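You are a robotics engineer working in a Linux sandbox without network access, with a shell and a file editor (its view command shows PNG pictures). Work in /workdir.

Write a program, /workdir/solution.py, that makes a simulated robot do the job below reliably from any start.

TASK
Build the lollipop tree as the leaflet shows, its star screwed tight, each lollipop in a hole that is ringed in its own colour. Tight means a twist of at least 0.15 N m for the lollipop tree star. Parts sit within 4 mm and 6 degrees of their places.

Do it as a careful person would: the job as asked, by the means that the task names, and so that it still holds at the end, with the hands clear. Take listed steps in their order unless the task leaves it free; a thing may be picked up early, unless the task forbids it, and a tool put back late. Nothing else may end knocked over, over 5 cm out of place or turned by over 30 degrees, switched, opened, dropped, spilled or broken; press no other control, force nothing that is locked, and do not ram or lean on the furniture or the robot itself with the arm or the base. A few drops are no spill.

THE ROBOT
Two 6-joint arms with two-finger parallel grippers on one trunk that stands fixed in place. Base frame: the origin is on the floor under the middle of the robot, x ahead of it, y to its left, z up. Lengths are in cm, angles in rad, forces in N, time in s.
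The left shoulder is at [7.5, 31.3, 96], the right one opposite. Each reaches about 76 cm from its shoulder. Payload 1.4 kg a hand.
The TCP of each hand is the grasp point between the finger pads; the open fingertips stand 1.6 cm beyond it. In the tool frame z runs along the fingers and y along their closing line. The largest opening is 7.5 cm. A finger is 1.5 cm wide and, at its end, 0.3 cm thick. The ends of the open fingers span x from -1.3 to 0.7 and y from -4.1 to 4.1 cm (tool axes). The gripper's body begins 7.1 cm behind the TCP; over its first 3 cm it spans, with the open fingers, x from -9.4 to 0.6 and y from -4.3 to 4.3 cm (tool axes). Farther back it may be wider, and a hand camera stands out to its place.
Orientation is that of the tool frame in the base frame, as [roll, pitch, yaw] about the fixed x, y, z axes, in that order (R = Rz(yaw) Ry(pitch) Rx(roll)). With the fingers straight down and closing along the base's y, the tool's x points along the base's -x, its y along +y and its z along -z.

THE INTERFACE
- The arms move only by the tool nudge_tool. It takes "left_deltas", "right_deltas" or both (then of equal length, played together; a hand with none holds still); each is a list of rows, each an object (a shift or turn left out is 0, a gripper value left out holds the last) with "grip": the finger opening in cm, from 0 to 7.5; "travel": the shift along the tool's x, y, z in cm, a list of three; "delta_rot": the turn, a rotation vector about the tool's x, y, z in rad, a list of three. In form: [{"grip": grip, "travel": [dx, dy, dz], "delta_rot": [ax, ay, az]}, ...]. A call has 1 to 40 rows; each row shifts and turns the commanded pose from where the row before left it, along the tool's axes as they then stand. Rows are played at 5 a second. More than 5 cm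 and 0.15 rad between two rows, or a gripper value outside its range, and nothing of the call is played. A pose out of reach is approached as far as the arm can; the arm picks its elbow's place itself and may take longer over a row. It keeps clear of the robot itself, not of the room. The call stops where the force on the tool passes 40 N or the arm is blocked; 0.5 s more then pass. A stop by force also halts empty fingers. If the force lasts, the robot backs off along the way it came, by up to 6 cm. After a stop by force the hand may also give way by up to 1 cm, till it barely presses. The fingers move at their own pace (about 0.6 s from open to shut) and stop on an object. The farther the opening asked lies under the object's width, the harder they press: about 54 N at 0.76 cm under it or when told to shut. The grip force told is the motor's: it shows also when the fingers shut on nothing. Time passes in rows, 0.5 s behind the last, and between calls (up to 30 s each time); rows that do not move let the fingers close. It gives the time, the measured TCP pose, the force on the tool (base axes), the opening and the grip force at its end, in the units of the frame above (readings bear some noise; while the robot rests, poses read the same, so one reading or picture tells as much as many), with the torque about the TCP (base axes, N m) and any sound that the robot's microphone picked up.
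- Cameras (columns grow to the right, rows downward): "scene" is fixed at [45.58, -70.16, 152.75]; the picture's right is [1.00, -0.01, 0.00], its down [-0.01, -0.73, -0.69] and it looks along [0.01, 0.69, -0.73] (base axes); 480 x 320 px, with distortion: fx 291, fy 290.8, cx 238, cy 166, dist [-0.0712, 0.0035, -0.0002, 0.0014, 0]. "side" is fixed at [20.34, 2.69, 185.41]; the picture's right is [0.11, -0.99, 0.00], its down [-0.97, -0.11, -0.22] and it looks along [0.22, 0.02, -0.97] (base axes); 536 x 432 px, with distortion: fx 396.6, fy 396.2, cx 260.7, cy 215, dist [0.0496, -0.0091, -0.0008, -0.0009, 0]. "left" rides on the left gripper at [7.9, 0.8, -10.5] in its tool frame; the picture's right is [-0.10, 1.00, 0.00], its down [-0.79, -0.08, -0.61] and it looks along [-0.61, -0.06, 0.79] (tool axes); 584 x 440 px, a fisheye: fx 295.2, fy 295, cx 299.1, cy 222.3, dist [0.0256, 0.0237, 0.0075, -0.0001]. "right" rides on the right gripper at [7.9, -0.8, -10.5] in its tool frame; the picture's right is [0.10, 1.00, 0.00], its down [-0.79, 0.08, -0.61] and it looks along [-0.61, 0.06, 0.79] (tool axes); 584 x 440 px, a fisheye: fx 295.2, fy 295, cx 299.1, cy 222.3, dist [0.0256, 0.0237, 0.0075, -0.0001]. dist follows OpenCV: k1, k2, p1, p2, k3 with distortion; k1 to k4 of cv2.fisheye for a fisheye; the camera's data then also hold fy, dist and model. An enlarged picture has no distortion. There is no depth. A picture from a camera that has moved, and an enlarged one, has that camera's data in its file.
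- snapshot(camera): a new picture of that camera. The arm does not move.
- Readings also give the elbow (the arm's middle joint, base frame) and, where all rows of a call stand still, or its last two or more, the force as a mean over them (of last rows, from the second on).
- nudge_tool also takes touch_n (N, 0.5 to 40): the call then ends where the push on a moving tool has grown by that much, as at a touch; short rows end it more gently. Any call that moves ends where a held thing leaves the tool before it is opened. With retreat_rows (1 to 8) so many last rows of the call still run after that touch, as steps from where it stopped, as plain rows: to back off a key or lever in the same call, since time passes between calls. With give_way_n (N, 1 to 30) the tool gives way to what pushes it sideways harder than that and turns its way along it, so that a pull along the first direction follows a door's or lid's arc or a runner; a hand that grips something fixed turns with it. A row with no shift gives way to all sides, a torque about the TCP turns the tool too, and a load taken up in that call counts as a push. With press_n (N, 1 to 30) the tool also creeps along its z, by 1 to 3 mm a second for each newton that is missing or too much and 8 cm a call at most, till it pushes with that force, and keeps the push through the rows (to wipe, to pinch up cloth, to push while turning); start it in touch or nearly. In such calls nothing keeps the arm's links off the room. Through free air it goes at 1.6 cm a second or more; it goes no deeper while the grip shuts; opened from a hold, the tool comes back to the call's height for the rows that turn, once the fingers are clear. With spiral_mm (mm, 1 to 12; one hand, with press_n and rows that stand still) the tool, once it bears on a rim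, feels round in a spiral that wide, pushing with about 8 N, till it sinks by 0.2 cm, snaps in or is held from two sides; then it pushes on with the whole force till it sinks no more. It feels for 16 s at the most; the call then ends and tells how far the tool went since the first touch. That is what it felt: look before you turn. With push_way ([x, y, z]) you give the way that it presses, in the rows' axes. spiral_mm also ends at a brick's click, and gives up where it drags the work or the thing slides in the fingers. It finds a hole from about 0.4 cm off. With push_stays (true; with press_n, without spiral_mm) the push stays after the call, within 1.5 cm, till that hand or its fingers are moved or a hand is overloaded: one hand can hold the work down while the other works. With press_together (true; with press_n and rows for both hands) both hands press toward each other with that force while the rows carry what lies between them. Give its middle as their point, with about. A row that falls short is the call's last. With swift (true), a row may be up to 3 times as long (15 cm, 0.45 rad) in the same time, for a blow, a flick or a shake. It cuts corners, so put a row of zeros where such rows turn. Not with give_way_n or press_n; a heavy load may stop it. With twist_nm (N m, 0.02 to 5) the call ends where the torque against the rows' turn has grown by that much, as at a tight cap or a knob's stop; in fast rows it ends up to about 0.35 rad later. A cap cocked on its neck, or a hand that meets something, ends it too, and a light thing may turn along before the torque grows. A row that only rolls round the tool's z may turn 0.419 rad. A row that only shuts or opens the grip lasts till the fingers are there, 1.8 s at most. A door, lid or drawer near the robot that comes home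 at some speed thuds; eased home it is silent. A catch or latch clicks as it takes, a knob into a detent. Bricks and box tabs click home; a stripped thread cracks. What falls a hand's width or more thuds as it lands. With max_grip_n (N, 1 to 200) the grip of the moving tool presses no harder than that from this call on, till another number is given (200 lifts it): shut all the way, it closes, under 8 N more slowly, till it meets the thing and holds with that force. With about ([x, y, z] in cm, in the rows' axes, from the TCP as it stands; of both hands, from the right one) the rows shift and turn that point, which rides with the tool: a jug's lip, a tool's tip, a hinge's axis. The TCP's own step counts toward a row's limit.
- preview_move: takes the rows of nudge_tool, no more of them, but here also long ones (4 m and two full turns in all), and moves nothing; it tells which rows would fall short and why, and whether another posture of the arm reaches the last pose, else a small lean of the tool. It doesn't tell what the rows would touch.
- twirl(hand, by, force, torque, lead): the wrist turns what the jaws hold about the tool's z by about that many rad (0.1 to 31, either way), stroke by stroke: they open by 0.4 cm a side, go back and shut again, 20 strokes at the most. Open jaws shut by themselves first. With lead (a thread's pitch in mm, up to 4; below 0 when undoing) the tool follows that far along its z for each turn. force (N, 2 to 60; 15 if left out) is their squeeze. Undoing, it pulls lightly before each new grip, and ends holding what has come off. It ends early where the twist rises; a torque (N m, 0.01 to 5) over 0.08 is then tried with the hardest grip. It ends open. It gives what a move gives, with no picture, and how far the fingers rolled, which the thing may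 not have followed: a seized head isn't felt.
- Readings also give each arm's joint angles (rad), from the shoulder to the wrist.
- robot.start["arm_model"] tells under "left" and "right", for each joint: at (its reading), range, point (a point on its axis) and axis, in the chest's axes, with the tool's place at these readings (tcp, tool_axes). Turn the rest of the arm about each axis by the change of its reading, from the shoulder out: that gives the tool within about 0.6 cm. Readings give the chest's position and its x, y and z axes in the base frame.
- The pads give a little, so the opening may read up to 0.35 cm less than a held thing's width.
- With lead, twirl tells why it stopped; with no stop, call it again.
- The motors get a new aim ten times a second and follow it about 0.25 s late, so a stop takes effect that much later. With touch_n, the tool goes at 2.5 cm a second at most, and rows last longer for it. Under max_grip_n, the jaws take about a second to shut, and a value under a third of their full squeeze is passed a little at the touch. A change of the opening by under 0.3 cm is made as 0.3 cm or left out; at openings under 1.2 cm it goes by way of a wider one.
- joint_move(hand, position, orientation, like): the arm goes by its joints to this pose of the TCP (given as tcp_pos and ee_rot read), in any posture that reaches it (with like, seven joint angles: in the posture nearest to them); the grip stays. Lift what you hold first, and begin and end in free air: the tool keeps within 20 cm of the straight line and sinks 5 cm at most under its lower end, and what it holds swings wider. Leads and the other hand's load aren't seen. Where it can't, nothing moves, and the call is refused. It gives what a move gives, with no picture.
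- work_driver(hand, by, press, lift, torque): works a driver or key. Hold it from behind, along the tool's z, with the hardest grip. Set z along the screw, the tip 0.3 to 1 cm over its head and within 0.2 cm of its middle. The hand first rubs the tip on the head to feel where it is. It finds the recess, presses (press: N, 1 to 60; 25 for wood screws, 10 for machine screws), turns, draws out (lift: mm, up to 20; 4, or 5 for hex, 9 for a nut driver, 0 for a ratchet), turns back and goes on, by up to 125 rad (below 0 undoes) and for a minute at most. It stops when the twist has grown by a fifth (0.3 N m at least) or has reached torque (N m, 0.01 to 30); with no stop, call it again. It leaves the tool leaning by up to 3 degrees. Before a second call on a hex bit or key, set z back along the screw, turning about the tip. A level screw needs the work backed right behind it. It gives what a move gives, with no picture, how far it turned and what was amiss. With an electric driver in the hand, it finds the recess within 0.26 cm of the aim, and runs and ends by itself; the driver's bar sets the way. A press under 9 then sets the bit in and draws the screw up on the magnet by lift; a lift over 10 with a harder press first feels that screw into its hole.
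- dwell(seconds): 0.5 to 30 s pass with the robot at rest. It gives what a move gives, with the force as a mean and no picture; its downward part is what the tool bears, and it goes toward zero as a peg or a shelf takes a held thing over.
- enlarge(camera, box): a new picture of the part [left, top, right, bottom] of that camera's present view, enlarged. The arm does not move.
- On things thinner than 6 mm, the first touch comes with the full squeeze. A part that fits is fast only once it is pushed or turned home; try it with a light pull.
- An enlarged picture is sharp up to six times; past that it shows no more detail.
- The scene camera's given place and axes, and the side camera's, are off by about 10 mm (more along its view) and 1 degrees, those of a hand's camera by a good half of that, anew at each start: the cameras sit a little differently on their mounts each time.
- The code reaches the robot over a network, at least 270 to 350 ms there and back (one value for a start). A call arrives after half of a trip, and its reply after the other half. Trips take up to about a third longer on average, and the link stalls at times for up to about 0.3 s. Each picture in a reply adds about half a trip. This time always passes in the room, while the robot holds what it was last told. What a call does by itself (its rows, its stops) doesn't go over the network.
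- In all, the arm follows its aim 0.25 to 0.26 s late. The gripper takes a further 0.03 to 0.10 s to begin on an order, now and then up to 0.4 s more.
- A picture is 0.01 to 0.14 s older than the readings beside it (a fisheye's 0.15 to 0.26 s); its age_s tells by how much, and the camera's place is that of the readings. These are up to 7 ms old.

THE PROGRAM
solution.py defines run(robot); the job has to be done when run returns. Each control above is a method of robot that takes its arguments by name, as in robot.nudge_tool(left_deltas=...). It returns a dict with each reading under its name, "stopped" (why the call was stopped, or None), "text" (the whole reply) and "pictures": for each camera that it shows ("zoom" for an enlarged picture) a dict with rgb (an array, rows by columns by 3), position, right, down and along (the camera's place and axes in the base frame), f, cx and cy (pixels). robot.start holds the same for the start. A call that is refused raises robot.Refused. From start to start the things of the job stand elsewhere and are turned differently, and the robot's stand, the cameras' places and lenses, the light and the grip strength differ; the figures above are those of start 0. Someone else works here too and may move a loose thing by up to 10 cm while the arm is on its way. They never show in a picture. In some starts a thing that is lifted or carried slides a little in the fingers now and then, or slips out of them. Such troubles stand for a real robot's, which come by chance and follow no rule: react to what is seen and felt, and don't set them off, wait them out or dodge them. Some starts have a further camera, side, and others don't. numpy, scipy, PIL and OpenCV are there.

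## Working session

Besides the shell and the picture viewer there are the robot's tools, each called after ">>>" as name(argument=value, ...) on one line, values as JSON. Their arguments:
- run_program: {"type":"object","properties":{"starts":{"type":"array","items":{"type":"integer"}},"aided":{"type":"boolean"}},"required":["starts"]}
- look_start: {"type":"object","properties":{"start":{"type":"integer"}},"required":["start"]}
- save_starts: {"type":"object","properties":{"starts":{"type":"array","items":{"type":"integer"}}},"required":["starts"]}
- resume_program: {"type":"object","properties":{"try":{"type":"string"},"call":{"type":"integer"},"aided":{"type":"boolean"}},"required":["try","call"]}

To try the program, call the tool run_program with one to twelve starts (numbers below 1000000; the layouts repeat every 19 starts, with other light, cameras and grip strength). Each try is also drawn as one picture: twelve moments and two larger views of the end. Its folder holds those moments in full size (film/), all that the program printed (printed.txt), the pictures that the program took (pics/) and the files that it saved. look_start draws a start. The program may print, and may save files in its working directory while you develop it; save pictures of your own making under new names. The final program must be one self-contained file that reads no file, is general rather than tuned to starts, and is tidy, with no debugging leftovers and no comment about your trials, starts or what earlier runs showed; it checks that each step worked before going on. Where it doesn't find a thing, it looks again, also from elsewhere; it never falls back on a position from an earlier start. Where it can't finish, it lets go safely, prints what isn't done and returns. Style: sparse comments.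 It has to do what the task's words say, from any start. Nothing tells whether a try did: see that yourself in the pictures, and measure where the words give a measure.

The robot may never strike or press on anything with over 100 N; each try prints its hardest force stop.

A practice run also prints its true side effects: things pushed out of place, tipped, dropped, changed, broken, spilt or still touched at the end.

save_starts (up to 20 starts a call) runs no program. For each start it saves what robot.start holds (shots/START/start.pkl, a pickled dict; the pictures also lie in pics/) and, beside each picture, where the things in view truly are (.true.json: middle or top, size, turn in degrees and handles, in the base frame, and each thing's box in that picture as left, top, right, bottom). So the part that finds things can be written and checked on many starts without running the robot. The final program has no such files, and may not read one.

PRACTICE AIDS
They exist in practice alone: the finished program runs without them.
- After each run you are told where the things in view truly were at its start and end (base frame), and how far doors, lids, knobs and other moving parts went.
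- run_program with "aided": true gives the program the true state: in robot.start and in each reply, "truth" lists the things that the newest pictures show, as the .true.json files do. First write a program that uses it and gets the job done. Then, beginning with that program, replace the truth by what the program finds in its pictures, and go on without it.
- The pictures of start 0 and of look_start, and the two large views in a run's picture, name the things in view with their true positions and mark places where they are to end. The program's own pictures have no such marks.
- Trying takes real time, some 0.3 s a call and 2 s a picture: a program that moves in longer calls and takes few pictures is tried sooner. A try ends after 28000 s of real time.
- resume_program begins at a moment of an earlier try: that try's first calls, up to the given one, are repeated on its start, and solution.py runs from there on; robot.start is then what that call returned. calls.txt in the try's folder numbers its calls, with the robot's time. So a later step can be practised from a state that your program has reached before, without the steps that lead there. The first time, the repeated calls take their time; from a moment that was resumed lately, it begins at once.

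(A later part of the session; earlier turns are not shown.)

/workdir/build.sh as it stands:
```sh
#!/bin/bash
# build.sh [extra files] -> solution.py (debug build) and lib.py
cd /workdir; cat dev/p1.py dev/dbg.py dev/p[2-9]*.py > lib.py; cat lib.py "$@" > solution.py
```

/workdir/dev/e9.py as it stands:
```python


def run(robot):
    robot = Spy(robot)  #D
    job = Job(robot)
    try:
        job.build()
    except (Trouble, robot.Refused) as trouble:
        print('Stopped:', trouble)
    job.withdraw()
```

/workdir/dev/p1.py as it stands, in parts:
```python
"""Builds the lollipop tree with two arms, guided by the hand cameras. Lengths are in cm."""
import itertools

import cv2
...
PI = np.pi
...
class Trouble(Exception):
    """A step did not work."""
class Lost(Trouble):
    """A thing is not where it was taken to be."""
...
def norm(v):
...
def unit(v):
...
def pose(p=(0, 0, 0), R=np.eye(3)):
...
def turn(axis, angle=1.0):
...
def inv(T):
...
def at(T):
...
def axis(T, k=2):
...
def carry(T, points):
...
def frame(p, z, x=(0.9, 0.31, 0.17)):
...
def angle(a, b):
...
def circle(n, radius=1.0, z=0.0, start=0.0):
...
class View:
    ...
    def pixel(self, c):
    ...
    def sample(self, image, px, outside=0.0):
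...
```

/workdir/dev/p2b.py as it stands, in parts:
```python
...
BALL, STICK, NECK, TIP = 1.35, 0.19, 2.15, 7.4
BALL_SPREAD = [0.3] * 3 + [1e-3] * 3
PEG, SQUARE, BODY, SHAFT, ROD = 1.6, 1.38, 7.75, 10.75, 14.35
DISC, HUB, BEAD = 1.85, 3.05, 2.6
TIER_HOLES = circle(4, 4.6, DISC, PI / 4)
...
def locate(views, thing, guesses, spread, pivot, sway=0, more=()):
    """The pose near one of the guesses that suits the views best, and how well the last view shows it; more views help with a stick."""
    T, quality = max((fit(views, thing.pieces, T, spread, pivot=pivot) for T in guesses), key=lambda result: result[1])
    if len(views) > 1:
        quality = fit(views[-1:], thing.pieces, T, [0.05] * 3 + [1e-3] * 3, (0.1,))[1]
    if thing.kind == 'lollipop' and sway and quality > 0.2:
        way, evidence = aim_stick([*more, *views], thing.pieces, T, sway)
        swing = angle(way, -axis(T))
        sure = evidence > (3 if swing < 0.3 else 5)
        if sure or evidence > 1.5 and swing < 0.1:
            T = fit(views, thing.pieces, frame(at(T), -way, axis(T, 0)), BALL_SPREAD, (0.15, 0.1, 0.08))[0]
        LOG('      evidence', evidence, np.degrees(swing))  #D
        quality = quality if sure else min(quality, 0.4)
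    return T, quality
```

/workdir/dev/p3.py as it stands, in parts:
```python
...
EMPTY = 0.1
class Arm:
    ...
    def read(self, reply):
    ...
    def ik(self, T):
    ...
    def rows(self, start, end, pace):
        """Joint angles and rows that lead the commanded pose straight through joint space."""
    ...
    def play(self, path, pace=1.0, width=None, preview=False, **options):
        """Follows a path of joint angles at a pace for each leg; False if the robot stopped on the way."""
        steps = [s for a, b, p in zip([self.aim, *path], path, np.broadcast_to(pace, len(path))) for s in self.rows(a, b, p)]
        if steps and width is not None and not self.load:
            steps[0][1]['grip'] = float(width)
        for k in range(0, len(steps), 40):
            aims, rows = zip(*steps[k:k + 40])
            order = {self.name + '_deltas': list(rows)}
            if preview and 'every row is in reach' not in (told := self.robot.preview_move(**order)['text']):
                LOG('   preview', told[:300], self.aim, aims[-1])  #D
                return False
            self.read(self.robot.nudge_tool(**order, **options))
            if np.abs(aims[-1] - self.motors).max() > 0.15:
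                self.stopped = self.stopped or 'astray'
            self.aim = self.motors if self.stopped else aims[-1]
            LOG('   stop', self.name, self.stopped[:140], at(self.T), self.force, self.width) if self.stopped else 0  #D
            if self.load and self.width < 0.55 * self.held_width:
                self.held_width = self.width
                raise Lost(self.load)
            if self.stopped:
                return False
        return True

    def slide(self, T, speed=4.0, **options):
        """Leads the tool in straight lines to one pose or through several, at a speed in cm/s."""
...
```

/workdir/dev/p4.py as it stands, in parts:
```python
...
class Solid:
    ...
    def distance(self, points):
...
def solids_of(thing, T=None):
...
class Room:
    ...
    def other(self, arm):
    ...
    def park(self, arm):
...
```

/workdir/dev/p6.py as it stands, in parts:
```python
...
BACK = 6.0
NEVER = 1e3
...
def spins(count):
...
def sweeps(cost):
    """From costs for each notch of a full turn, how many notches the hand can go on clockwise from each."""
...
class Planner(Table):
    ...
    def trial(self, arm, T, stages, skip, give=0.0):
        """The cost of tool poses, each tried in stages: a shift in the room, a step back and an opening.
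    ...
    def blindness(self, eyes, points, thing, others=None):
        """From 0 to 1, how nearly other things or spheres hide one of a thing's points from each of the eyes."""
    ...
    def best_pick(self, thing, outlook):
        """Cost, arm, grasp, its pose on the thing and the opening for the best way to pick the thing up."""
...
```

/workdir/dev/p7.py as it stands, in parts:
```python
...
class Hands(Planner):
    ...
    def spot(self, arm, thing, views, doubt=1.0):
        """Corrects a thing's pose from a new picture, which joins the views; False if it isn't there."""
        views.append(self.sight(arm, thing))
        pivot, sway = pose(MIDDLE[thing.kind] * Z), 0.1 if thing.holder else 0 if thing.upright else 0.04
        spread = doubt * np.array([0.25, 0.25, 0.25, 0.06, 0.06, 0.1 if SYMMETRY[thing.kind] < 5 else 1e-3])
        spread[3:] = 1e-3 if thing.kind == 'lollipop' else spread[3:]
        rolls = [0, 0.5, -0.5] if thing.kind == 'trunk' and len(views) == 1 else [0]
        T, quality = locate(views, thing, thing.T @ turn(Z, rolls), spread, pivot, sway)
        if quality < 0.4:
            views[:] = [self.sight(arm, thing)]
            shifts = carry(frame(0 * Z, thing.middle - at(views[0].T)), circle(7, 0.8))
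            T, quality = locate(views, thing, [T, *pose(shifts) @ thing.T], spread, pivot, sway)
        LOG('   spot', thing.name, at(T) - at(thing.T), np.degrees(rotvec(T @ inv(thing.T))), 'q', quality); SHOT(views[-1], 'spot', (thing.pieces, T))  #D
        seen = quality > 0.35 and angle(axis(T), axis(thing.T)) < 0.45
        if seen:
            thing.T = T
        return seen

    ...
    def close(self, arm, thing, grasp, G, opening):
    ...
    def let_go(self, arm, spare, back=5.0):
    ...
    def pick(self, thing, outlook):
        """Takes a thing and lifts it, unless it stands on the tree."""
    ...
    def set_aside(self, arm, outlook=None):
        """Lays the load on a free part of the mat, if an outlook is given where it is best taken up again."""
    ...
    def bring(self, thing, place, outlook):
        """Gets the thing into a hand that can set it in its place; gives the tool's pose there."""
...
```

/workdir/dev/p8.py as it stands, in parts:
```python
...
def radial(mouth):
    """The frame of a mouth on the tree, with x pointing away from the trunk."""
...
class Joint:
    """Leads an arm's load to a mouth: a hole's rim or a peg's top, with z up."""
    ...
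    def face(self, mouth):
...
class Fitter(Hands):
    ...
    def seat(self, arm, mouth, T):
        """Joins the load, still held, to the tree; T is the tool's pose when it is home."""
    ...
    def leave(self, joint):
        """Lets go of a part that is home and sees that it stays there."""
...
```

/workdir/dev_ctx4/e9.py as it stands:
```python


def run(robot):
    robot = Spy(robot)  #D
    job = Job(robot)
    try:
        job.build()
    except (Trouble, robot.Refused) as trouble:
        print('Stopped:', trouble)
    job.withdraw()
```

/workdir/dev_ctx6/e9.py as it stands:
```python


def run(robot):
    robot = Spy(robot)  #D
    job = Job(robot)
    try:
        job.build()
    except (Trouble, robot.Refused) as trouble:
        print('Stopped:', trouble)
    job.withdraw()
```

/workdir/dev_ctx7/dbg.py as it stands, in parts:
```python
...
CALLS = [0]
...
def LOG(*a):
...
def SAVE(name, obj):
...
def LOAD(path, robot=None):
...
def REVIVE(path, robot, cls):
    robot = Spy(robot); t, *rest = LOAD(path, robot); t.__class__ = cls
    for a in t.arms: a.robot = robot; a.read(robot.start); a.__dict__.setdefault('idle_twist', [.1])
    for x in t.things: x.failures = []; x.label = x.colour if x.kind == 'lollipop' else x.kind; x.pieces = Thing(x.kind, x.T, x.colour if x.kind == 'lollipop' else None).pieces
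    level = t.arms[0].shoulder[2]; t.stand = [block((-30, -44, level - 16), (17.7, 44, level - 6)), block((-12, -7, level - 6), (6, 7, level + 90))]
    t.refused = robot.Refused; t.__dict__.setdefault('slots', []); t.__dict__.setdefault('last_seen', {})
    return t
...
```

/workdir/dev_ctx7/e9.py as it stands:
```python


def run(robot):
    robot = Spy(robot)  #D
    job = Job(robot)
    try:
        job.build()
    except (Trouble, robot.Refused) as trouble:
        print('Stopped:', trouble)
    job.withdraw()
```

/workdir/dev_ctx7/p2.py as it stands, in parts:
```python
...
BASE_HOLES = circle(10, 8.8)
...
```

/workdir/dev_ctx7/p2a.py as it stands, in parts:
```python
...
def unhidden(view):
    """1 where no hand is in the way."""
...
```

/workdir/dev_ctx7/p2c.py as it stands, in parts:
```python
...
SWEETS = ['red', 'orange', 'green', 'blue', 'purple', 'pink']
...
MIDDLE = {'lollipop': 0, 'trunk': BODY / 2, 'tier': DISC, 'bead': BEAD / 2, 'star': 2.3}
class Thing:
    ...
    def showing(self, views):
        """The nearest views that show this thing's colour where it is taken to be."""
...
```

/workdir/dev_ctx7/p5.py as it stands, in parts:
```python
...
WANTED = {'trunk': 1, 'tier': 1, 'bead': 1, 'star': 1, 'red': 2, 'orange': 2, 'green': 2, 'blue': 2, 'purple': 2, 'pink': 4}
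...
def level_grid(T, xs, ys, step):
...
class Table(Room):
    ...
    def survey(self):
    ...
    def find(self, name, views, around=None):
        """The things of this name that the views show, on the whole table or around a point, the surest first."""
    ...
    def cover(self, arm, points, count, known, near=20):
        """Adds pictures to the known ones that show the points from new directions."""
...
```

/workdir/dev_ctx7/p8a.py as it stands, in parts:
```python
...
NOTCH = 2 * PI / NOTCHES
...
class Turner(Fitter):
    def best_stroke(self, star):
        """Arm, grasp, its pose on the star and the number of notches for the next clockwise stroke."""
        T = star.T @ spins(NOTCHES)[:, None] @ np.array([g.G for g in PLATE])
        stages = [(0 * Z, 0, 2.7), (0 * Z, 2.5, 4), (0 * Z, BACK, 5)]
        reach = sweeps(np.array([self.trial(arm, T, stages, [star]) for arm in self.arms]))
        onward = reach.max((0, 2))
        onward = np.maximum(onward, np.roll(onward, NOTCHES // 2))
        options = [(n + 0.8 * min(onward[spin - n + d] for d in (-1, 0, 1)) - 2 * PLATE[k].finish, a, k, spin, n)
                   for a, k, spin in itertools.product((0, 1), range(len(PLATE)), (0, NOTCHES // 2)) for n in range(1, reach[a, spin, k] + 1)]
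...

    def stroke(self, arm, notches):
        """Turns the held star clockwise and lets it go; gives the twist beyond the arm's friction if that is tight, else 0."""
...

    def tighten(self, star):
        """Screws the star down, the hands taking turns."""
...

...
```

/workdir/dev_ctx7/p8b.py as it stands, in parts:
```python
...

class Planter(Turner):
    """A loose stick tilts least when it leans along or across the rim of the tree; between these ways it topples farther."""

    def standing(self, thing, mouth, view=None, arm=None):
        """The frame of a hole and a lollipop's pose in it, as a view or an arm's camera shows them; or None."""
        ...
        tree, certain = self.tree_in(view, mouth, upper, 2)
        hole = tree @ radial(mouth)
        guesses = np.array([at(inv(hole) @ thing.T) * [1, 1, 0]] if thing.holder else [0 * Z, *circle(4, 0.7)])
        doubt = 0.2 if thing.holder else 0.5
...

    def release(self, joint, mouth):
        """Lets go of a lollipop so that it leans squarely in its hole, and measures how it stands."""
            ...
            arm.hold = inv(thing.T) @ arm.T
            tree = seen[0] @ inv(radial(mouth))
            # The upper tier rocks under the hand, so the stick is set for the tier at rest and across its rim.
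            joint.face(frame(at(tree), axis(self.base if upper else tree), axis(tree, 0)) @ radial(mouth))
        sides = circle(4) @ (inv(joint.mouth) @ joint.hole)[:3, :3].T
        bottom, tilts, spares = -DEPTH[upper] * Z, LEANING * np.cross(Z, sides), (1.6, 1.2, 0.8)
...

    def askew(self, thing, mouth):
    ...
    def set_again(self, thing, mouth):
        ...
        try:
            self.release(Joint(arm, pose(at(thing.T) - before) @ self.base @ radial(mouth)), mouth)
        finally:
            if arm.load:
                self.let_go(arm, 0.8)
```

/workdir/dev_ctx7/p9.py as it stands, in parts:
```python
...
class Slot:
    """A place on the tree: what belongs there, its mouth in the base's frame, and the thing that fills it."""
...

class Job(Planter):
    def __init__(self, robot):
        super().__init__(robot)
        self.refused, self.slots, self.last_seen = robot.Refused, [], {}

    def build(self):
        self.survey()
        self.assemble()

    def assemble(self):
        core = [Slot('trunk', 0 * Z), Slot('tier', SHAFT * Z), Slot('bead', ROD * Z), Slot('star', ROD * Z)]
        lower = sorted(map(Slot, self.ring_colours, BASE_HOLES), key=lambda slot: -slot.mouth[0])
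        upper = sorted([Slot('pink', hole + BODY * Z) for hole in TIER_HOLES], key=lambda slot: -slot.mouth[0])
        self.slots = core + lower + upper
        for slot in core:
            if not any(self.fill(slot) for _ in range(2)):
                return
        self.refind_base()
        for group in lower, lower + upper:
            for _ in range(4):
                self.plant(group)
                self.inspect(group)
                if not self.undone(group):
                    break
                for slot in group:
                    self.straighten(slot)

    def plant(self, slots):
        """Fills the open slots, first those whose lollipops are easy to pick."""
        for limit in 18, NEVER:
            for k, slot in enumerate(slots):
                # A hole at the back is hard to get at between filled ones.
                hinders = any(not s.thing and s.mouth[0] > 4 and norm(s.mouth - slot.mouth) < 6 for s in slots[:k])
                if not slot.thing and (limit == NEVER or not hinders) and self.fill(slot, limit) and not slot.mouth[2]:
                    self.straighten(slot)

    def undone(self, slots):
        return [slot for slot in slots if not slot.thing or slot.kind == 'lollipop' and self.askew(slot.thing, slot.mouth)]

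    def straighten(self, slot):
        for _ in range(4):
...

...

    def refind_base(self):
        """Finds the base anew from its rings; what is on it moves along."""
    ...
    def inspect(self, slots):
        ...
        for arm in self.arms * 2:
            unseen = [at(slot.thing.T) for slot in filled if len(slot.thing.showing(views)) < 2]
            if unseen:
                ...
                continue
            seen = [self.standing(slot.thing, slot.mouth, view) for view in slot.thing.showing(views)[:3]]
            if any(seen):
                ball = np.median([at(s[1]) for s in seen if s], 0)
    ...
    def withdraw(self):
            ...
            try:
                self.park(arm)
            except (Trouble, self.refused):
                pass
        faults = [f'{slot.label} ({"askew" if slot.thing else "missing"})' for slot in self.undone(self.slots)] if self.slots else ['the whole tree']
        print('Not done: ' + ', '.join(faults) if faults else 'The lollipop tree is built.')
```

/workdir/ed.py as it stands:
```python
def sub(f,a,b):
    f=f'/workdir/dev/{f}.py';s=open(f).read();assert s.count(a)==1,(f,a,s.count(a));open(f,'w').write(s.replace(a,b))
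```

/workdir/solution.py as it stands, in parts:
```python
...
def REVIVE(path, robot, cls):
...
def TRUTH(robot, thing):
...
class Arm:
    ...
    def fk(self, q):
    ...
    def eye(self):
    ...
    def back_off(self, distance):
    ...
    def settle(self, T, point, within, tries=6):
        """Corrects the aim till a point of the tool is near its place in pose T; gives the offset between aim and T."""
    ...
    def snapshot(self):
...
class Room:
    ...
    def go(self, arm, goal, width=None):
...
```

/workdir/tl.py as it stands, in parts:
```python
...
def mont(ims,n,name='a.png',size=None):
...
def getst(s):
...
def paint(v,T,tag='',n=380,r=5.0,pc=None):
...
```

```bash
cd /workdir && cat > /tmp/e.py <<'EOF'
from ed import sub
sub('p8a','''        reach = sweeps(np.array([self.trial(arm, T, stages, [star]) for arm in self.arms]))
''','''        failed = sum(8 * np.exp(-(norm(T - F).sum(-1) / 1.5) ** 2) for F in star.failures[-3:])
        reach = sweeps(np.array([self.trial(arm, T, stages, [star]) + failed for arm in self.arms]))
''')
s=open('dev/p8a.py').read()
s=s[:s.index('    def tighten(self, star):')]+'''    def start_thread(self, arm):
        """Gives the star, which the arm holds on the rod, its first turn."""
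        star, loose = arm.load, arm.width + 1.8
        T = star.T @ turn(Z, -np.arange(1, 13) * NOTCH) @ arm.hold
        self.stroke(arm, np.cumprod(self.trial(arm, T, [(0 * Z, 0, loose), (0 * Z, 5, loose)], [star]) < 4).sum())

    def tighten(self, star):
        """Screws the star down, the hands taking turns."""
        star.failures, unseen, felt = [], 0, False
        for _ in range(40):
            arm, grasp, G, notches = self.best_stroke(star)
            self.park(self.other(arm))
            star.failures.append(star.T @ G)
            if not self.reach(arm, arm.ik(star.T @ G @ pose(-BACK * Z)), 4.0):
                continue
            unseen = 0 if self.spot(arm, star, [], 2) else unseen + 1
            if unseen == 3:
                raise Lost(star)
            if unseen:
                continue
            LOG('stroke', arm.name, notches, at(inv(self.base) @ star.T), arm.robot.clock)  #D
            down = at(inv(self.base) @ star.T)[2] < BODY + HUB + BEAD + 0.25
            arm.slide(arm.bias @ star.T @ G, 6)
            if self.close(arm, star, grasp, G, 4.0):
                star.failures, before, felt = [], felt, self.stroke(arm, notches)
                if felt and (down or before):
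                    return
        raise Trouble('the star does not get tight')
'''
open('dev/p8a.py','w').write(s)
sub('p7','''            T, quality = locate(views, thing, [T, *pose(shifts) @ thing.T], spread, pivot, sway)
''','''            turned = thing.T @ turn(Z, np.arange(0.4, PI if thing.kind == 'star' else 0, 0.4)) if thing.kind == 'star' else []
            T, quality = locate(views, thing, [T, *pose(shifts) @ thing.T, *turned], spread, pivot, sway)
''')
sub('p7','''np.arange(0.4, PI if thing.kind == 'star' else 0, 0.4)''','np.arange(0.4, PI, 0.4)')
sub('p3','''            if preview and 'every row is in reach' not in (told := self.robot.preview_move(**order)['text']):
                LOG('   preview', told[:300], self.aim, aims[-1])  #D
''','''            if preview and 'every row is in reach' not in self.robot.preview_move(**order)['text']:
                LOG('   preview', self.robot.last['text'][:300], self.aim, aims[-1])  #D
''')
EOF
python /tmp/e.py; grep -h "stroke\|  turn" runs/049_start9/log.txt | tail -12; grep -h "stroke\|  turn" runs/049_start1/log.txt | tail -8; grep -n "robot.last" dev/p*.py; ls runs/049_start9 | head -50
```

```text
302 stroke left 10 [ 0.19 -0.03 13.61] 500.5
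315 stroke right 14 [ 0.06  0.11 13.57] 524.6
329 stroke left 11 [ 0.17 -0.04 13.55] 547.6
342 stroke right 14 [ 0.1   0.13 13.51] 572.2
356 stroke left 10 [ 0.18 -0.01 13.51] 596.0
369 stroke right 14 [ 0.09  0.1  13.47] 621.0
383 stroke left 10 [ 0.17 -0.03 13.47] 644.6
396 stroke right 14 [ 0.09  0.12 13.42] 669.1
410 stroke left 10 [ 0.22 -0.01 13.44] 692.4
423 stroke right 14 [ 0.08  0.09 13.39] 717.1
428       turn 67.5 w 1.18 M 0.35 net 0.27
429       turn 70.5 w 1.18 M 0.35 net 0.27
380 stroke left 11 [ 0.14 -0.02 13.58] 638.5
393 stroke right 14 [ 0.03  0.02 13.6 ] 663.2
407 stroke left 10 [ 0.13 -0.05 13.53] 688.2
420 stroke right 14 [ 0.02  0.02 13.54] 712.9
434 stroke left 10 [ 0.14 -0.04 13.46] 737.6
447 stroke right 14 [ 0.02  0.06 13.5 ] 762.0
452       turn 67.5 w 1.15 M 0.36 net 0.28
453       turn 70.5 w 1.15 M 0.41 net 0.32
dev/p3.py:110:                LOG('   preview', self.robot.last['text'][:300], self.aim, aims[-1])  #D
dev/p7.py:91:        LOG('   width', width, grasp.width, arm.robot.last[arm.name + '_finger_force'])  #D
at1034.pkl
at1066.pkl
at1136.pkl
at1185.pkl
at1217.pkl
at1237.pkl
at1255.pkl
at1270.pkl
at1284.pkl
at1298.pkl
at1313.pkl
at1344.pkl
at1363.pkl
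at1380.pkl
at1394.pkl
at1408.pkl
at142.pkl
at1421.pkl
at1438.pkl
at1458.pkl
at1474.pkl
at1487.pkl
at1503.pkl
at1520.pkl
at1537.pkl
at1550.pkl
at1614.pkl
at1649.pkl
at1663.pkl
at1679.pkl
at1694.pkl
at170.pkl
at1724.pkl
at1741.pkl
at1757.pkl
at1774.pkl
at1791.pkl
at1808.pkl
at195.pkl
at431.pkl
at494.pkl
at524.pkl
at552.pkl
at586.pkl
at711.pkl
at754.pkl
at800.pkl
at831.pkl
at859.pkl
at910.pkl
```

```bash
cd /workdir && cat > /tmp/e.py <<'EOF'
from ed import sub
s=open('dev/p9.py').read()
a=s.index('class Job(Planter):');b=s.index('    def refind_base(self):')
s=s[:a]+'''class Job(Planter):
    def __init__(self, robot):
        super().__init__(robot)
        self.refused, self.slots, self.last_seen, self.tight = robot.Refused, [], {}, False

    def build(self):
        self.survey()
        self.assemble()

    def assemble(self):
        core = [Slot('trunk', 0 * Z), Slot('tier', SHAFT * Z), Slot('bead', ROD * Z), Slot('star', ROD * Z)]
        lower = sorted(map(Slot, self.ring_colours, BASE_HOLES), key=lambda slot: -slot.mouth[0])
        upper = sorted([Slot('pink', hole + BODY * Z) for hole in TIER_HOLES], key=lambda slot: -slot.mouth[0])
        self.slots = core + lower + upper
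        for _ in range(4):
            self.tight = all(map(self.fill, core)) and self.attempt(self.tighten, core[-1].thing)
            if self.tight:
                break
            self.attempt(self.refind_base)
            self.attempt(self.inspect, core)
        else:
            return
        self.attempt(self.refind_base)
        for group in lower, lower + upper:
            for _ in range(4):
                self.plant(group)
                self.attempt(self.inspect, group)
                if not self.undone(group):
                    break
                for slot in group:
                    self.straighten(slot)

    def attempt(self, step, *details):
        """Runs a step; where it fails, deals with the trouble and gives False."""
        try:
            step(*details)
            return True
        except (Trouble, self.refused) as trouble:
            LOG('TROUBLE', repr(trouble))  #D
            with contextlib.suppress(Trouble, self.refused):
                self.recover(trouble)
            return False

    def recover(self, trouble):
        for arm in self.arms:
            if arm.load and arm.load.placed:
                self.let_go(arm, 1.2)
        if isinstance(trouble, Lost):
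            self.forget(trouble.thing)
        elif isinstance(trouble, Shifted):
            self.refind_base()

    def forget(self, thing):
        arm = thing.holder
        if arm and arm.width > EMPTY:
            with contextlib.suppress(Lost):
                self.set_aside(arm)
        if thing.holder:
            arm.load, thing.holder = None, None
        self.last_seen[thing.label] = thing.middle, thing.failures
        self.things.remove(thing)
        for slot in self.slots:
            if slot.thing is thing:
                slot.thing = None

    def plant(self, slots):
        """Fills the open slots, first those whose lollipops are easy to pick."""
        for limit in 18, NEVER:
            for k, slot in enumerate(slots):
                # A hole at the back is hard to get at between filled ones.
                hinders = any(not s.thing and s.mouth[0] > 4 and norm(s.mouth - slot.mouth) < 6 for s in slots[:k])
                if not slot.thing and (limit == NEVER or not hinders) and self.fill(slot, limit) and not slot.mouth[2]:
                    self.straighten(slot)

    def undone(self, slots):
        return [slot for slot in slots if not slot.thing or slot.kind == 'lollipop' and self.askew(slot.thing, slot.mouth)]

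    def straighten(self, slot):
        for _ in range(4):
            if slot.thing and self.askew(slot.thing, slot.mouth):
                self.attempt(self.set_again, slot.thing, slot.mouth)
                SAVE(f'at{CALLS[0]}', (self,))  #D

    def fill(self, slot, limit=NEVER):
        """Fills a slot, unless picking a thing for it costs more than the limit."""
        for _ in range(6):
            if slot.thing or self.attempt(self.supply, slot, limit):
                break
        self.empty_hands()
        LOG('FILLED' if slot.thing else 'OPEN', slot.label, slot.mouth, self.arms[0].robot.clock); SAVE(f'at{CALLS[0]}', (self,))  #D
        return bool(slot.thing)

    def supply(self, slot, limit):
        place = self.base @ slot.home
        held = [arm.load for arm in self.arms if arm.load and arm.load.label == slot.label]
        loose = held or self.loose(slot.label)
        if not loose or slot.thing:
            return
        outlook = self.outlook(loose[0], [place])
        costs = [0 if t.holder else self.best_pick(t, outlook)[0] for t in loose]
        if min(costs) < min(limit + min(cost.min() for cost in outlook.values()), NEVER):
            thing = loose[np.argmin(costs)]
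            self.mount(thing, slot, self.bring(thing, place, outlook))

    def mount(self, thing, slot, T):
        arm = thing.holder
        joint = self.seat(arm, slot.mouth, T)
        slot.thing, thing.placed = thing, True
        if thing.kind == 'star':
            self.start_thread(arm)
        elif thing.kind == 'lollipop':
            self.release(joint, slot.mouth)
        else:
            self.leave(joint)
            thing.T = self.base @ slot.home

    def empty_hands(self):
        for arm in self.arms * 3:
            if arm.load:
                self.attempt(self.set_aside, arm)

    def loose(self, label):
        """The things with this label that are still to be placed; missing ones are looked for."""
        known = lambda: [t for t in self.things if t.label == label]
        middle, failures = self.last_seen.pop(label, (None, []))
        areas = [(pose([*middle[:2], self.floor + 2]), 10, 4)] if middle is not None else []
        sides = sorted((-1, 1), key=lambda side: -side * (middle[1] if areas else 1))
        areas += [(self.mat @ pose([3, 24 * side, 2]), 22, 8) for side in sides]
        views = []
        for centre, half, count in areas:
            if len(known()) >= WANTED[label]:
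                break
            arm = self.arms[int(centre[1, 3] < self.base[1, 3])]
            self.park(self.other(arm))
            self.cover(arm, level_grid(centre, (-min(half, 18), min(half, 18) + 1), (-half, half + 1), 2.5).reshape(-1, 3), count, views)
            for thing in self.find(label, list(views)):
                LOG('   found', thing.name, at(thing.T), axis(thing.T))  #D
                if len(known()) < WANTED[label] and all(norm(thing.middle - t.middle) > 2 for t in known()):
                    thing.failures = failures
                    self.admit(thing)
        return [t for t in known() if not t.placed]

    def admit(self, thing):
        """Takes note of a thing that has been found, be it in its slot or loose."""
        for slot in self.slots:
            home = self.base @ slot.home
            if not slot.thing and slot.label == thing.label and norm(thing.middle - at(home) - MIDDLE[thing.kind] * Z) < 1.4:
                slot.thing, thing.placed = thing, True
                thing.T = thing.T if thing.kind == 'star' else home
        if thing.placed or all(solid.distance(thing.middle) > 0.6 for t in self.things if t.placed for solid in solids_of(t)):
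            self.things.append(thing)

'''+s[b:]
open('dev/p9.py','w').write(s)
sub('p1','import itertools\n','import contextlib\nimport itertools\n')
sub('p9','''            try:
                self.park(arm)
            except (Trouble, self.refused):
                pass
''','''            self.attempt(self.park, arm)
''')
sub('p9','''else ['the whole tree']
''','''else ['the whole tree']
        faults += ['star (not tight)'] * (not self.tight)
''')
sub('p9','''            seen = [self.standing(slot.thing, slot.mouth, view) for view in slot.thing.showing(views)[:3]]
''','''            seen = [self.standing(slot.thing, slot.mouth, view) for view in slot.thing.showing(views)[:3] if slot.kind == 'lollipop']
''')
sub('p9',"unseen = [at(slot.thing.T) for slot","unseen = [slot.thing.middle for slot")
sub('p8b','''        try:
            self.release(Joint(arm, pose(at(thing.T) - before) @ self.base @ radial(mouth)), mouth)
        finally:
            if arm.load:
                self.let_go(arm, 0.8)
''','''        self.release(Joint(arm, pose(at(thing.T) - before) @ self.base @ radial(mouth)), mouth)
''')
sub('dbg',"t.__dict__.setdefault('last_seen', {})","t.__dict__.setdefault('last_seen', {}); t.tight = True\n    for a in t.arms: a.rest = np.array([0.35 * a.side, -0.3, 1.8, 1.22, 0, 0])")
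EOF
python /tmp/e.py; ./build.sh dev/e9.py; cat t18.py | head -40
```

```text
exec(open('tl.py').read())
ims=[]
for f in sys.argv[1:]:
    v,shapes=LOAD(f'runs/049_start{f[0]}/dbg/{int(f[2:]):04d}_hold.pkl');pieces,T=shapes[0]
    E=frame(0*Z,at(T)-at(v.T),-axis(T));s0=angle(axis(E),-axis(T));sl=s0+np.radians(np.arange(-15,16,5))
    ways=np.c_[np.sin(sl),0*sl,np.cos(sl)]@E[:3,:3].T
    im=v.rgb.copy()
    for k in range(len(sl)): cv2.circle(im,tuple(v.project(at(T)+TIP*ways[k]+.5*axis(E,1)).astype(int).tolist()),2,(255,0,0) if k!=3 else (0,255,0),-1)
    P=v.project(np.r_[[at(T)],at(T)+TIP*ways]);c=P.mean(0);h=np.ptp(P,axis=0).max()*.6+10
    im=cv2.resize(cv2.getRectSubPix(im,(int(2*h),int(2*h)),tuple((P.min(0)+P.max(0))/2)),(300,300),interpolation=cv2.INTER_CUBIC);cv2.putText(im,f,(4,16),0,.6,(255,0,0),2);ims.append(im)
mont(ims,5)
```

```bash
cd /workdir && export OMP_NUM_THREADS=1 OPENBLAS_NUM_THREADS=1 && cat > t19.py <<'EOF'
exec(open('tl.py').read())
import time
_L=LOG;ev=[]
def LOG(*a):
    if 'evidence' in a[0]: ev.append(a[1])
ims=[];rows=[]
for f in sorted(glob.glob('runs/049_start[19]/dbg/*_hold.pkl')):
    v,shapes=LOAD(f);pieces,T=shapes[0]
    if pieces[0][0] not in SWEETS: continue
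    th=Thing('lollipop',T,pieces[0][0]);t0=time.time()
    T2,q=locate([v],th,[T],BALL_SPREAD,pose(),0.15)
    d=np.degrees(angle(axis(T),axis(T2)));rows.append((ev[-1] if ev else 0,d,q,time.time()-t0))
    if d>2.5 or q<=.4:
        ims+=[paint(v,T,f[14]+' '+f[-13:-9]+' old',220),paint(v,T2,f'new e{ev[-1]:.1f} d{d:.0f} q{q:.2f}',220)]
r=np.array(rows);print(len(r),np.percentile(r,[5,25,50,75,95],axis=0),len(ims)//2)
mont(ims[:48],8)
EOF
python t19.py
```

```text
Traceback (most recent call last):
  File "/workdir/t19.py", line 14, in <module>
    ims+=[paint(v,T,f[14]+' '+f[-13:-9]+' old',220),paint(v,T2,f'new e{ev[-1]:.1f} d{d:.0f} q{q:.2f}',220)]
                                                                       ~~^^^^
IndexError: list index out of range
```

```bash
cd /workdir && export OMP_NUM_THREADS=1 OPENBLAS_NUM_THREADS=1 && sed -i 's/th=Thing(/ev.append(-9);th=Thing(/' t19.py && python t19.py
```

```text
127 [[0.81 0.   0.26 0.43]
 [2.58 0.12 0.4  0.46]
 [5.28 0.24 0.59 0.53]
 [6.53 0.63 0.75 0.65]
 [7.93 3.68 0.86 1.6 ]] 49
```

View /workdir/a.png

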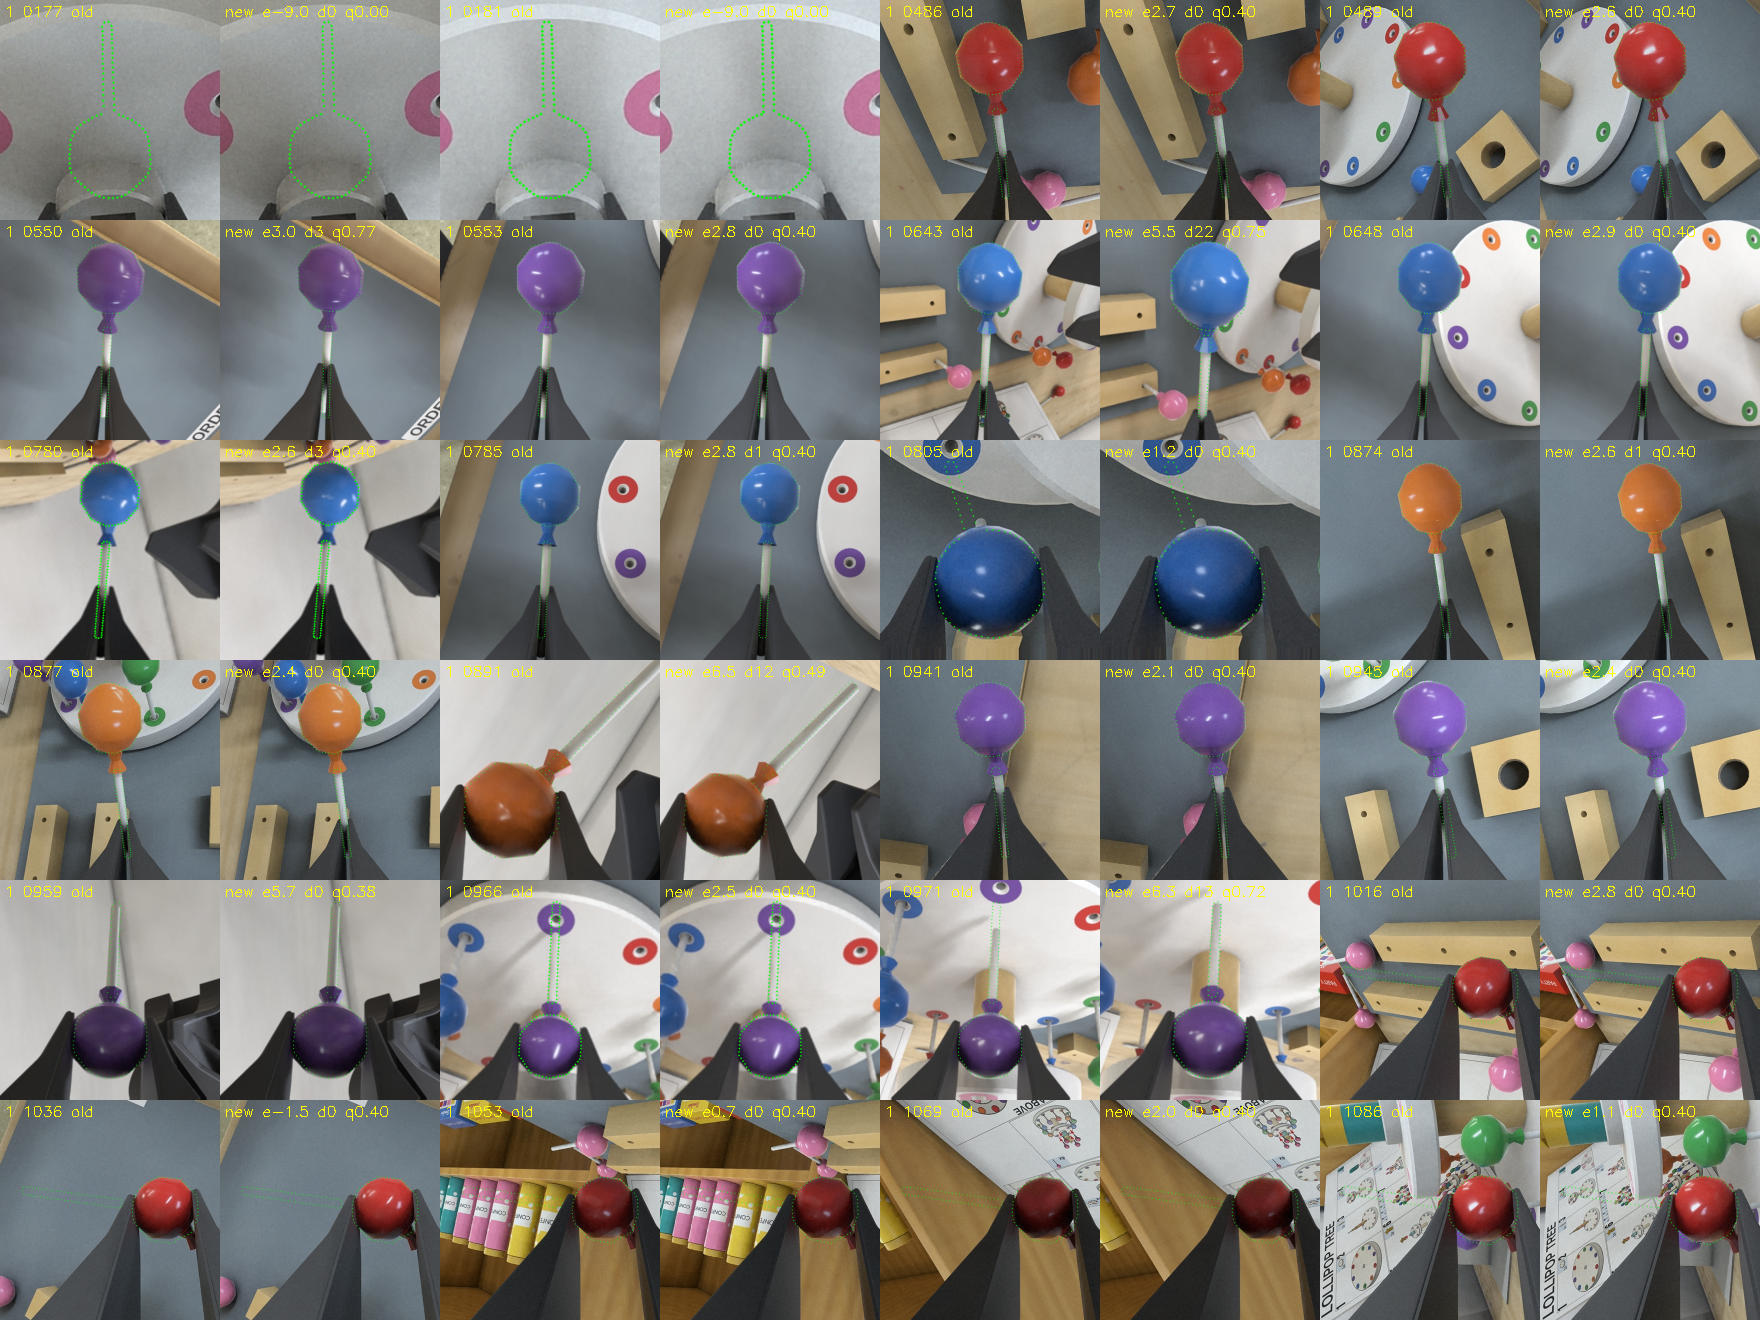

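```bash
cd /workdir && export OMP_NUM_THREADS=1 OPENBLAS_NUM_THREADS=1 && cat > /tmp/e.py <<'EOF'
from ed import sub
sub('p2b','''        sure = evidence > (3 if swing < 0.3 else 5)
''','''        sure = evidence > (5 if swing > 0.3 else 2 if thing.holder and thing.holder.grasp.zone == 'stick' else 3)
''')
sub('p8b','''        hole = tree @ radial(mouth)
        guesses''','''        hole = frame(at(tree @ radial(mouth)), axis(self.base), axis(tree @ radial(mouth), 0))
        guesses''')
sub('p8b','''            tree = seen[0] @ inv(radial(mouth))
            # The upper tier rocks under the hand, so the stick is set for the tier at rest and across its rim.
            joint.face(frame(at(tree), axis(self.base if upper else tree), axis(tree, 0)) @ radial(mouth))
''','''            joint.face(seen[0])
''')
sub('p8b','''class Planter(Turner):''','''def pushers():
    """Openings of the hand, each with the frame in which it touches a ball that it pushes along that frame's z."""
    for side in 1, -1:
        for width in 3.5, 4.6:
            yield width, frame([-0.2, side * (BALL - width / 2), 0.8], side * Y)
        for way in unit([[0, side, 0.4], [0, side, 1]]):
            yield 0, frame([0, 0.3 * side, 1.6] + BALL * way, way)
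    for edge, way in ([0, 0, 1.6], Z), ([0.6, 0, 1.6], unit([1, 0, 1.5])), ([0.6, 0, 1.6], unit([1.5, 0, 1])), ([0.62, 0, 1], X):
        yield 0, frame(edge + BALL * way, way)


class Planter(Turner):''')
open('dev/p8b.py','a').write('''
    def best_push(self, thing, hole, way, stroke):
        """Cost, arm, opening and the tool's pose for touching a lollipop's ball to push it one way."""
        options = []
        for arm, (width, touch) in itertools.product(self.arms, pushers()):
            T = frame(at(thing.T), way) @ spins(36) @ inv(touch)
            cost = np.maximum(self.trial(arm, T, [(-0.4 * way, back, width) for back in (0, 1.5, 3, 5)], []),
                              self.trial(arm, T, [(stroke * way, back, width) for back in (0, 2)], [thing]))
            cost += sum(8 * np.exp(-(norm(T - F).sum(-1) / 2) ** 2) for F in thing.failures)
            alive = cost < NEVER
            if alive.any():
                E = T[alive] @ arm.eye
                marks = carry(hole, [*circle(4, 1.0), 6 * Z])
                shown = arm.lens.sample(unhidden(arm.lens), arm.lens.pixel(carry(inv(E), marks))).mean(1)
                rays = unit(at(thing.T) - at(E))
                cost[alive] += 8 * (1 - shown) + 6 * self.blindness(at(E), marks, thing) + 3 * (rays @ way) ** 2 + 6 * (1 + rays[:, 2]) ** 2
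                cost[alive] += 0.2 * np.abs(arm.ik(T[alive]) - arm.q).max(1)
                options.append((cost.min(), arm, width, T[cost.argmin()]))
        return min(options, key=lambda option: option[0], default=(NEVER, None, None, None))
''')
EOF
python /tmp/e.py; ./build.sh dev/e9.py; cat > t20.py <<'EOF'
exec(open('tl.py').read())
import time
for s in map(int,sys.argv[1:]):
    t,tr=getst(s);t.things=[];t.fixtures=t.fixtures[:5]
    for a in t.arms: a.rest = np.array([0.35 * a.side, -0.3, 1.8, 1.22, 0, 0]);a.q=a.rest
    core = [Slot('trunk', 0 * Z), Slot('tier', SHAFT * Z), Slot('bead', ROD * Z), Slot('star', ROD * Z)]
    sl=[*map(Slot,t.ring_colours,BASE_HOLES)]+[Slot('pink', hole + BODY * Z) for hole in TIER_HOLES]
    for x in core+sl:
        x.thing=Thing(x.kind,t.base@x.home,x.label if x.kind=='lollipop' else None);x.thing.placed=True;t.things.append(x.thing)
    core[3].thing.T=t.base@pose(13.4*Z)@turn(Z,.6)
    print('layout',s,at(t.base));t0=time.time()
    for x in sl:
        hole=t.base@radial(x.mouth);out=[];T0=x.thing.T
        for w in circle(4):
            x.thing.T=hole@frame(5.85*Z-.6*w,6.75*Z-.6*w)
            c,arm,width,T=t.best_push(x.thing,hole,hole[:3,:3]@w,.8)
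            out.append(f'{c:6.1f} {arm.name[0]} w{width:3.1f} z{axis(T)[2]:5.2f}' if arm else ' '*20)
        x.thing.T=T0;print(f'{np.degrees(np.arctan2(x.mouth[1],x.mouth[0])):5.0f}',' | '.join(out))
    print((time.time()-t0)/56)
EOF
python t20.py 9 2
```

```text
layout 9 [42.65  1.3  77.84]
    0                      |    9.2 r w0.0 z-0.92 |   17.1 l w0.0 z-0.44 |    9.5 l w0.0 z-0.90
   36                      |                      |    3.8 l w0.0 z-0.82 |    2.3 l w0.0 z-0.89
   72                      |    1.6 l w3.5 z-0.91 |    1.6 l w0.0 z-0.81 |    1.6 l w3.5 z-0.82
  108                      |    2.2 l w0.0 z-0.66 |    2.2 l w0.0 z-0.89 |    2.9 r w0.0 z-0.92
  144                      |    2.6 l w0.0 z-0.87 |    2.0 l w0.0 z-0.84 |    2.0 r w3.5 z-0.88
  180                      |    2.3 r w0.0 z-0.77 |    2.1 l w0.0 z-0.87 |    2.5 l w0.0 z-0.82
 -144                      |    1.6 l w3.5 z-0.86 |    2.1 r w0.0 z-0.72 |    1.7 l w3.5 z-0.86
 -108                      |    2.2 l w0.0 z-0.88 |    2.1 r w0.0 z-0.87 |    2.4 r w0.0 z-0.56
  -72                      |    1.6 r w3.5 z-0.67 |    1.6 r w0.0 z-0.82 |    1.6 r w3.5 z-0.78
  -36                      |    2.2 r w0.0 z-0.90 |    3.5 r w0.0 z-0.86 |                     
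   45                      |    2.5 r w0.0 z-0.87 |    2.2 l w0.0 z-0.62 |    2.3 l w0.0 z-0.84
  135    3.7 r w3.5 z-0.94 |    1.8 l w0.0 z-0.70 |    1.8 r w0.0 z-0.72 |    1.7 l w0.0 z-0.81
 -135                      |    1.7 r w0.0 z-0.78 |    1.7 l w0.0 z-0.76 |    1.7 r w0.0 z-0.77
  -45    3.5 r w3.5 z-0.94 |    1.7 l w0.0 z-0.76 |    2.0 r w0.0 z-0.71 |    2.5 l w0.0 z-0.91
0.9357184171676636
layout 2 [53.9  -4.22 77.37]
    0                      |                      |                      |                     
   36                      |                      |   10.1 l w0.0 z-0.71 |    7.1 l w0.0 z-0.57
   72                      |                      |    1.9 l w0.0 z-0.71 |    2.4 l w0.0 z-0.80
  108                      |    2.8 l w0.0 z-0.51 |    2.8 l w0.0 z-0.93 |    3.1 r w0.0 z-0.41
  144                      |    2.1 r w3.5 z-0.78 |    1.6 r w0.0 z-0.82 |    1.8 r w3.5 z-0.78
  180                      |    2.7 r w0.0 z-0.85 |    2.2 r w0.0 z-0.91 |    2.6 l w0.0 z-0.87
 -144                      |    2.1 l w0.0 z-0.85 |    1.7 l w0.0 z-0.76 |    2.7 r w0.0 z-0.87
 -108                      |    5.5 r w0.0 z-0.72 |    2.2 r w0.0 z-0.75 |    2.9 r w0.0 z-0.91
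  -72                      |    2.2 r w0.0 z-0.72 |    1.7 r w0.0 z-0.71 |                     
  -36                      |    9.6 r w0.0 z-0.64 |    7.3 r w0.0 z-0.76 |                     
   45                      |    4.4 r w0.0 z-0.77 |    4.1 l w0.0 z-0.82 |    2.7 l w0.0 z-0.93
  135    7.4 r w3.5 z-0.86 |    2.8 l w0.0 z-0.91 |    1.7 r w0.0 z-0.72 |    1.7 l w0.0 z-0.76
 -135                      |    1.6 r w0.0 z-0.78 |    1.9 l w0.0 z-0.69 |    2.6 r w0.0 z-0.51
  -45    5.1 r w3.5 z-0.86 |    2.6 r w0.0 z-0.91 |    3.1 r w0.0 z-0.77 |                     
0.9591693154403141
```

```bash
cd /workdir && export OMP_NUM_THREADS=1 OPENBLAS_NUM_THREADS=1 && cat >> dev/p8b.py <<'EOF'

    def push(self, thing, mouth, way, goal):
        """Pushes a standing lollipop's ball along a way in its hole's frame till it lies that far past the middle."""
        hole = self.base @ radial(mouth)
        ahead, lean = hole[:3, :3] @ way, self.lean(thing, mouth) @ way
        cost, arm, width, T = self.best_push(thing, hole, ahead, goal - lean)
        LOG('push', thing.name, mouth, way, 'from', self.lean(thing, mouth), cost, arm and (arm.name, width, axis(T), ahead @ T[:3, :3]), self.arms[0].robot.clock)  #D
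        if cost > 15:
            raise Trouble(f'the {thing.name} cannot be pushed')
        self.park(self.other(arm))
        thing.failures.append(T)
        self.go(arm, arm.ik(pose(-0.4 * ahead) @ T @ pose(-4 * Z)), width)
        planned, seen = at(thing.T), self.gauge(arm, thing, mouth)
        if not seen or abs(self.lean(thing, mouth) @ way - lean) > 0.3:
            return
        T, touch = pose(at(seen[0] @ seen[1]) - planned) @ T, carry(inv(T), [planned])[0]
        arm.slide(arm.bias @ pose(-0.4 * ahead) @ T, 4)
        bias = arm.settle(pose(-0.4 * ahead) @ T, touch, 0.12, 2)
        arm.slide(bias @ pose((goal - 0.25 - self.lean(thing, mouth) @ way) * ahead) @ T, 0.8)
        for _ in range(5):
            left = goal - self.lean(thing, mouth) @ way if self.gauge(arm, thing, mouth) else 0
            LOG('   pushed', self.lean(thing, mouth), 'hand', (carry(arm.T, [touch])[0] - at(seen[0])) @ hole[:3, :3], TRUTH(arm.robot, thing))  #D
            if left < 0.05:
                break
            arm.slide(pose(min(0.7 * left, 0.25) * ahead) @ arm.fk(arm.aim), 0.3)
        arm.slide(pose(-0.4 * ahead) @ arm.fk(arm.aim))
        arm.back_off(4)
        self.gauge(arm, thing, mouth)
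        thing.failures.pop()
        LOG('   PUSHED', self.lean(thing, mouth), TRUTH(arm.robot, thing), arm.robot.clock)  #D

    def lean(self, thing, mouth):
        return at(inv(self.base @ radial(mouth)) @ thing.T) * [1, 1, 0]

    def gauge(self, arm, thing, mouth):
        seen = self.standing(thing, mouth, arm=arm)
        if seen:
            thing.T = self.base @ radial(mouth) @ seen[1]
        return seen
EOF
python - <<'EOF'
from ed import sub
sub('p8b','''        sides = circle(4) @ (inv''','''        sides = circle(4, 1.3 if upper else 1, 0, upper * PI / 4) @ (inv''')
sub('p8b','np.array([0.8, 3, 0, 3] if upper','np.array([0, 6, 6, 0] if upper')
EOF
cat > dev/e2.py <<'EOF'


class Lab(Job):
    def settle_pink(self, slot):
        thing, mouth = slot.thing, slot.mouth; thing.failures = []
        for n in range(4):
            b = self.lean(thing, mouth)
            if norm(b) < .45: break
            k = 1 if abs(b[1]) > .4 else 0
            if not self.attempt(self.push, thing, mouth, -np.sign(b[k]) * np.eye(3)[k], 0.2): break
        LOG('RESULT', mouth, self.lean(thing, mouth), n, TRUTH(self.arms[0].robot, thing))
def run(robot):
    t=REVIVE('/workdir/runs/049_start9/at1313.pkl',robot,Lab)
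    pinks=t.slots[-4:]
    for rnd in range(2):
        for s in pinks: t.attempt(t.set_again,s.thing,s.mouth)
        for s in pinks: t.settle_pink(s)
        t.arms[0].snapshot()
        LOG('TRUTH',[(x['name'],x['centre'],x['tilt'],x['yaw']) for x in t.arms[0].robot.truth if 'pink' in x['name'] or 'lolli' not in x['name'].replace('lollipop tree','')])
    for s in t.slots[9:13]: t.settle_pink(s)
    for a in t.arms: t.park(a)
EOF
./build.sh dev/e2.py; python -c "
import ast;ast.parse(open('solution.py').read())"; tail -3 runs/049_start9/printed.txt | cut -c1-300; grep -n "^131[2-4]" runs/049_start9/calls.txt | cut -c1-200
```

```text
The lollipop tree is built.
1312:1312 2114.0 s nudge_tool
1313:1313 2114.4 s enlarge
1314:1314 2115.2 s preview_move
```

>>> resume_program(try="049_start9", call=1313, aided=true)

```text
start 9: the program ran to its end; ended at 3246 s after 689 calls; force stops 2, the hardest at 46 N; side effects: wk lolly on the floor; picture: runs/050_start9/film.png
truly, at the start (base frame, cm): lollipop tree trunk middle [23.0, 20.5, 82.0], turned 106.0 degrees; lollipop tree upper tier middle [34.0, 33.2, 76.4], turned 164.0 degrees; lollipop tree bead middle [33.0, -16.0, 76.2], turned -90.0 degrees; red ball lollipop middle [45.0, 46.7, 75.3], turned 171.0 degrees; orange ball lollipop middle [51.6, -22.4, 79.3], turned -90.0 degrees; green ball lollipop middle [43.7, -37.5, 76.2], turned 87.0 degrees; blue ball lollipop middle [38.7, 21.4, 76.2], turned 9.0 degrees; purple ball lollipop middle [49.4, -39.3, 75.3], turned 1.0 degrees; red ball lollipop middle [54.7, 21.1, 76.2], turned 17.0 degrees; orange ball lollipop middle [44.4, 26.4, 79.3], turned -90.0 degrees; green ball lollipop middle [54.7, -37.2, 75.3], turned 82.0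 degrees; blue ball lollipop middle [51.6, 26.4, 79.3], turned -90.0 degrees; purple ball lollipop middle [44.6, 32.6, 79.3], turned -90.0 degrees; pink ball lollipop middle [44.6, -16.5, 79.3], turned -90.0 degrees; pink ball lollipop middle [54.4, 60.8, 74.9], turned 175.0 degrees; pink ball lollipop middle [51.4, -16.4, 79.3], turned -90.0 degrees
truly, at the end (base frame, cm): lollipop tree trunk middle [50.1, -14.7, 83.7], turned 83.0 degrees; lollipop tree upper tier middle [47.9, -14.6, 81.8], turned 83.0 degrees; lollipop tree bead middle [45.8, -14.4, 79.9], turned -108.0 degrees; red ball lollipop middle [21.3, -3.2, 74.9], turned 25.0 degrees; orange ball lollipop middle [40.6, -31.0, 0.9], turned -164.0 degrees; green ball lollipop middle [60.3, 0.9, 77.5], turned 125.0 degrees; blue ball lollipop middle [56.4, 4.5, 80.0], turned -100.0 degrees; purple ball lollipop middle [61.1, 1.6, 80.4], turned -84.0 degrees; red ball lollipop middle [63.3, 5.1, 74.9], turned 28.0 degrees; orange ball lollipop middle [63.4, 4.0, 77.1], turned -76.0 degrees; green ball lollipop middle [52.5, 0.7, 80.3], turned -154.0 degrees; blue ball lollipop middle [34.6, -1.9, 78.0], turned -134.0 degrees; purple ball lollipop middle [43.3, -5.6, 80.0], turned 42.0 degrees; pink ball lollipop middle [40.6, -7.9, 75.8], turned 174.0 degrees; pink ball lollipop middle [42.9, -28.0, 77.1], turned 102.0 degrees; pink ball lollipop middle [38.1, -9.3, 75.8], turned 165.0 degrees
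```

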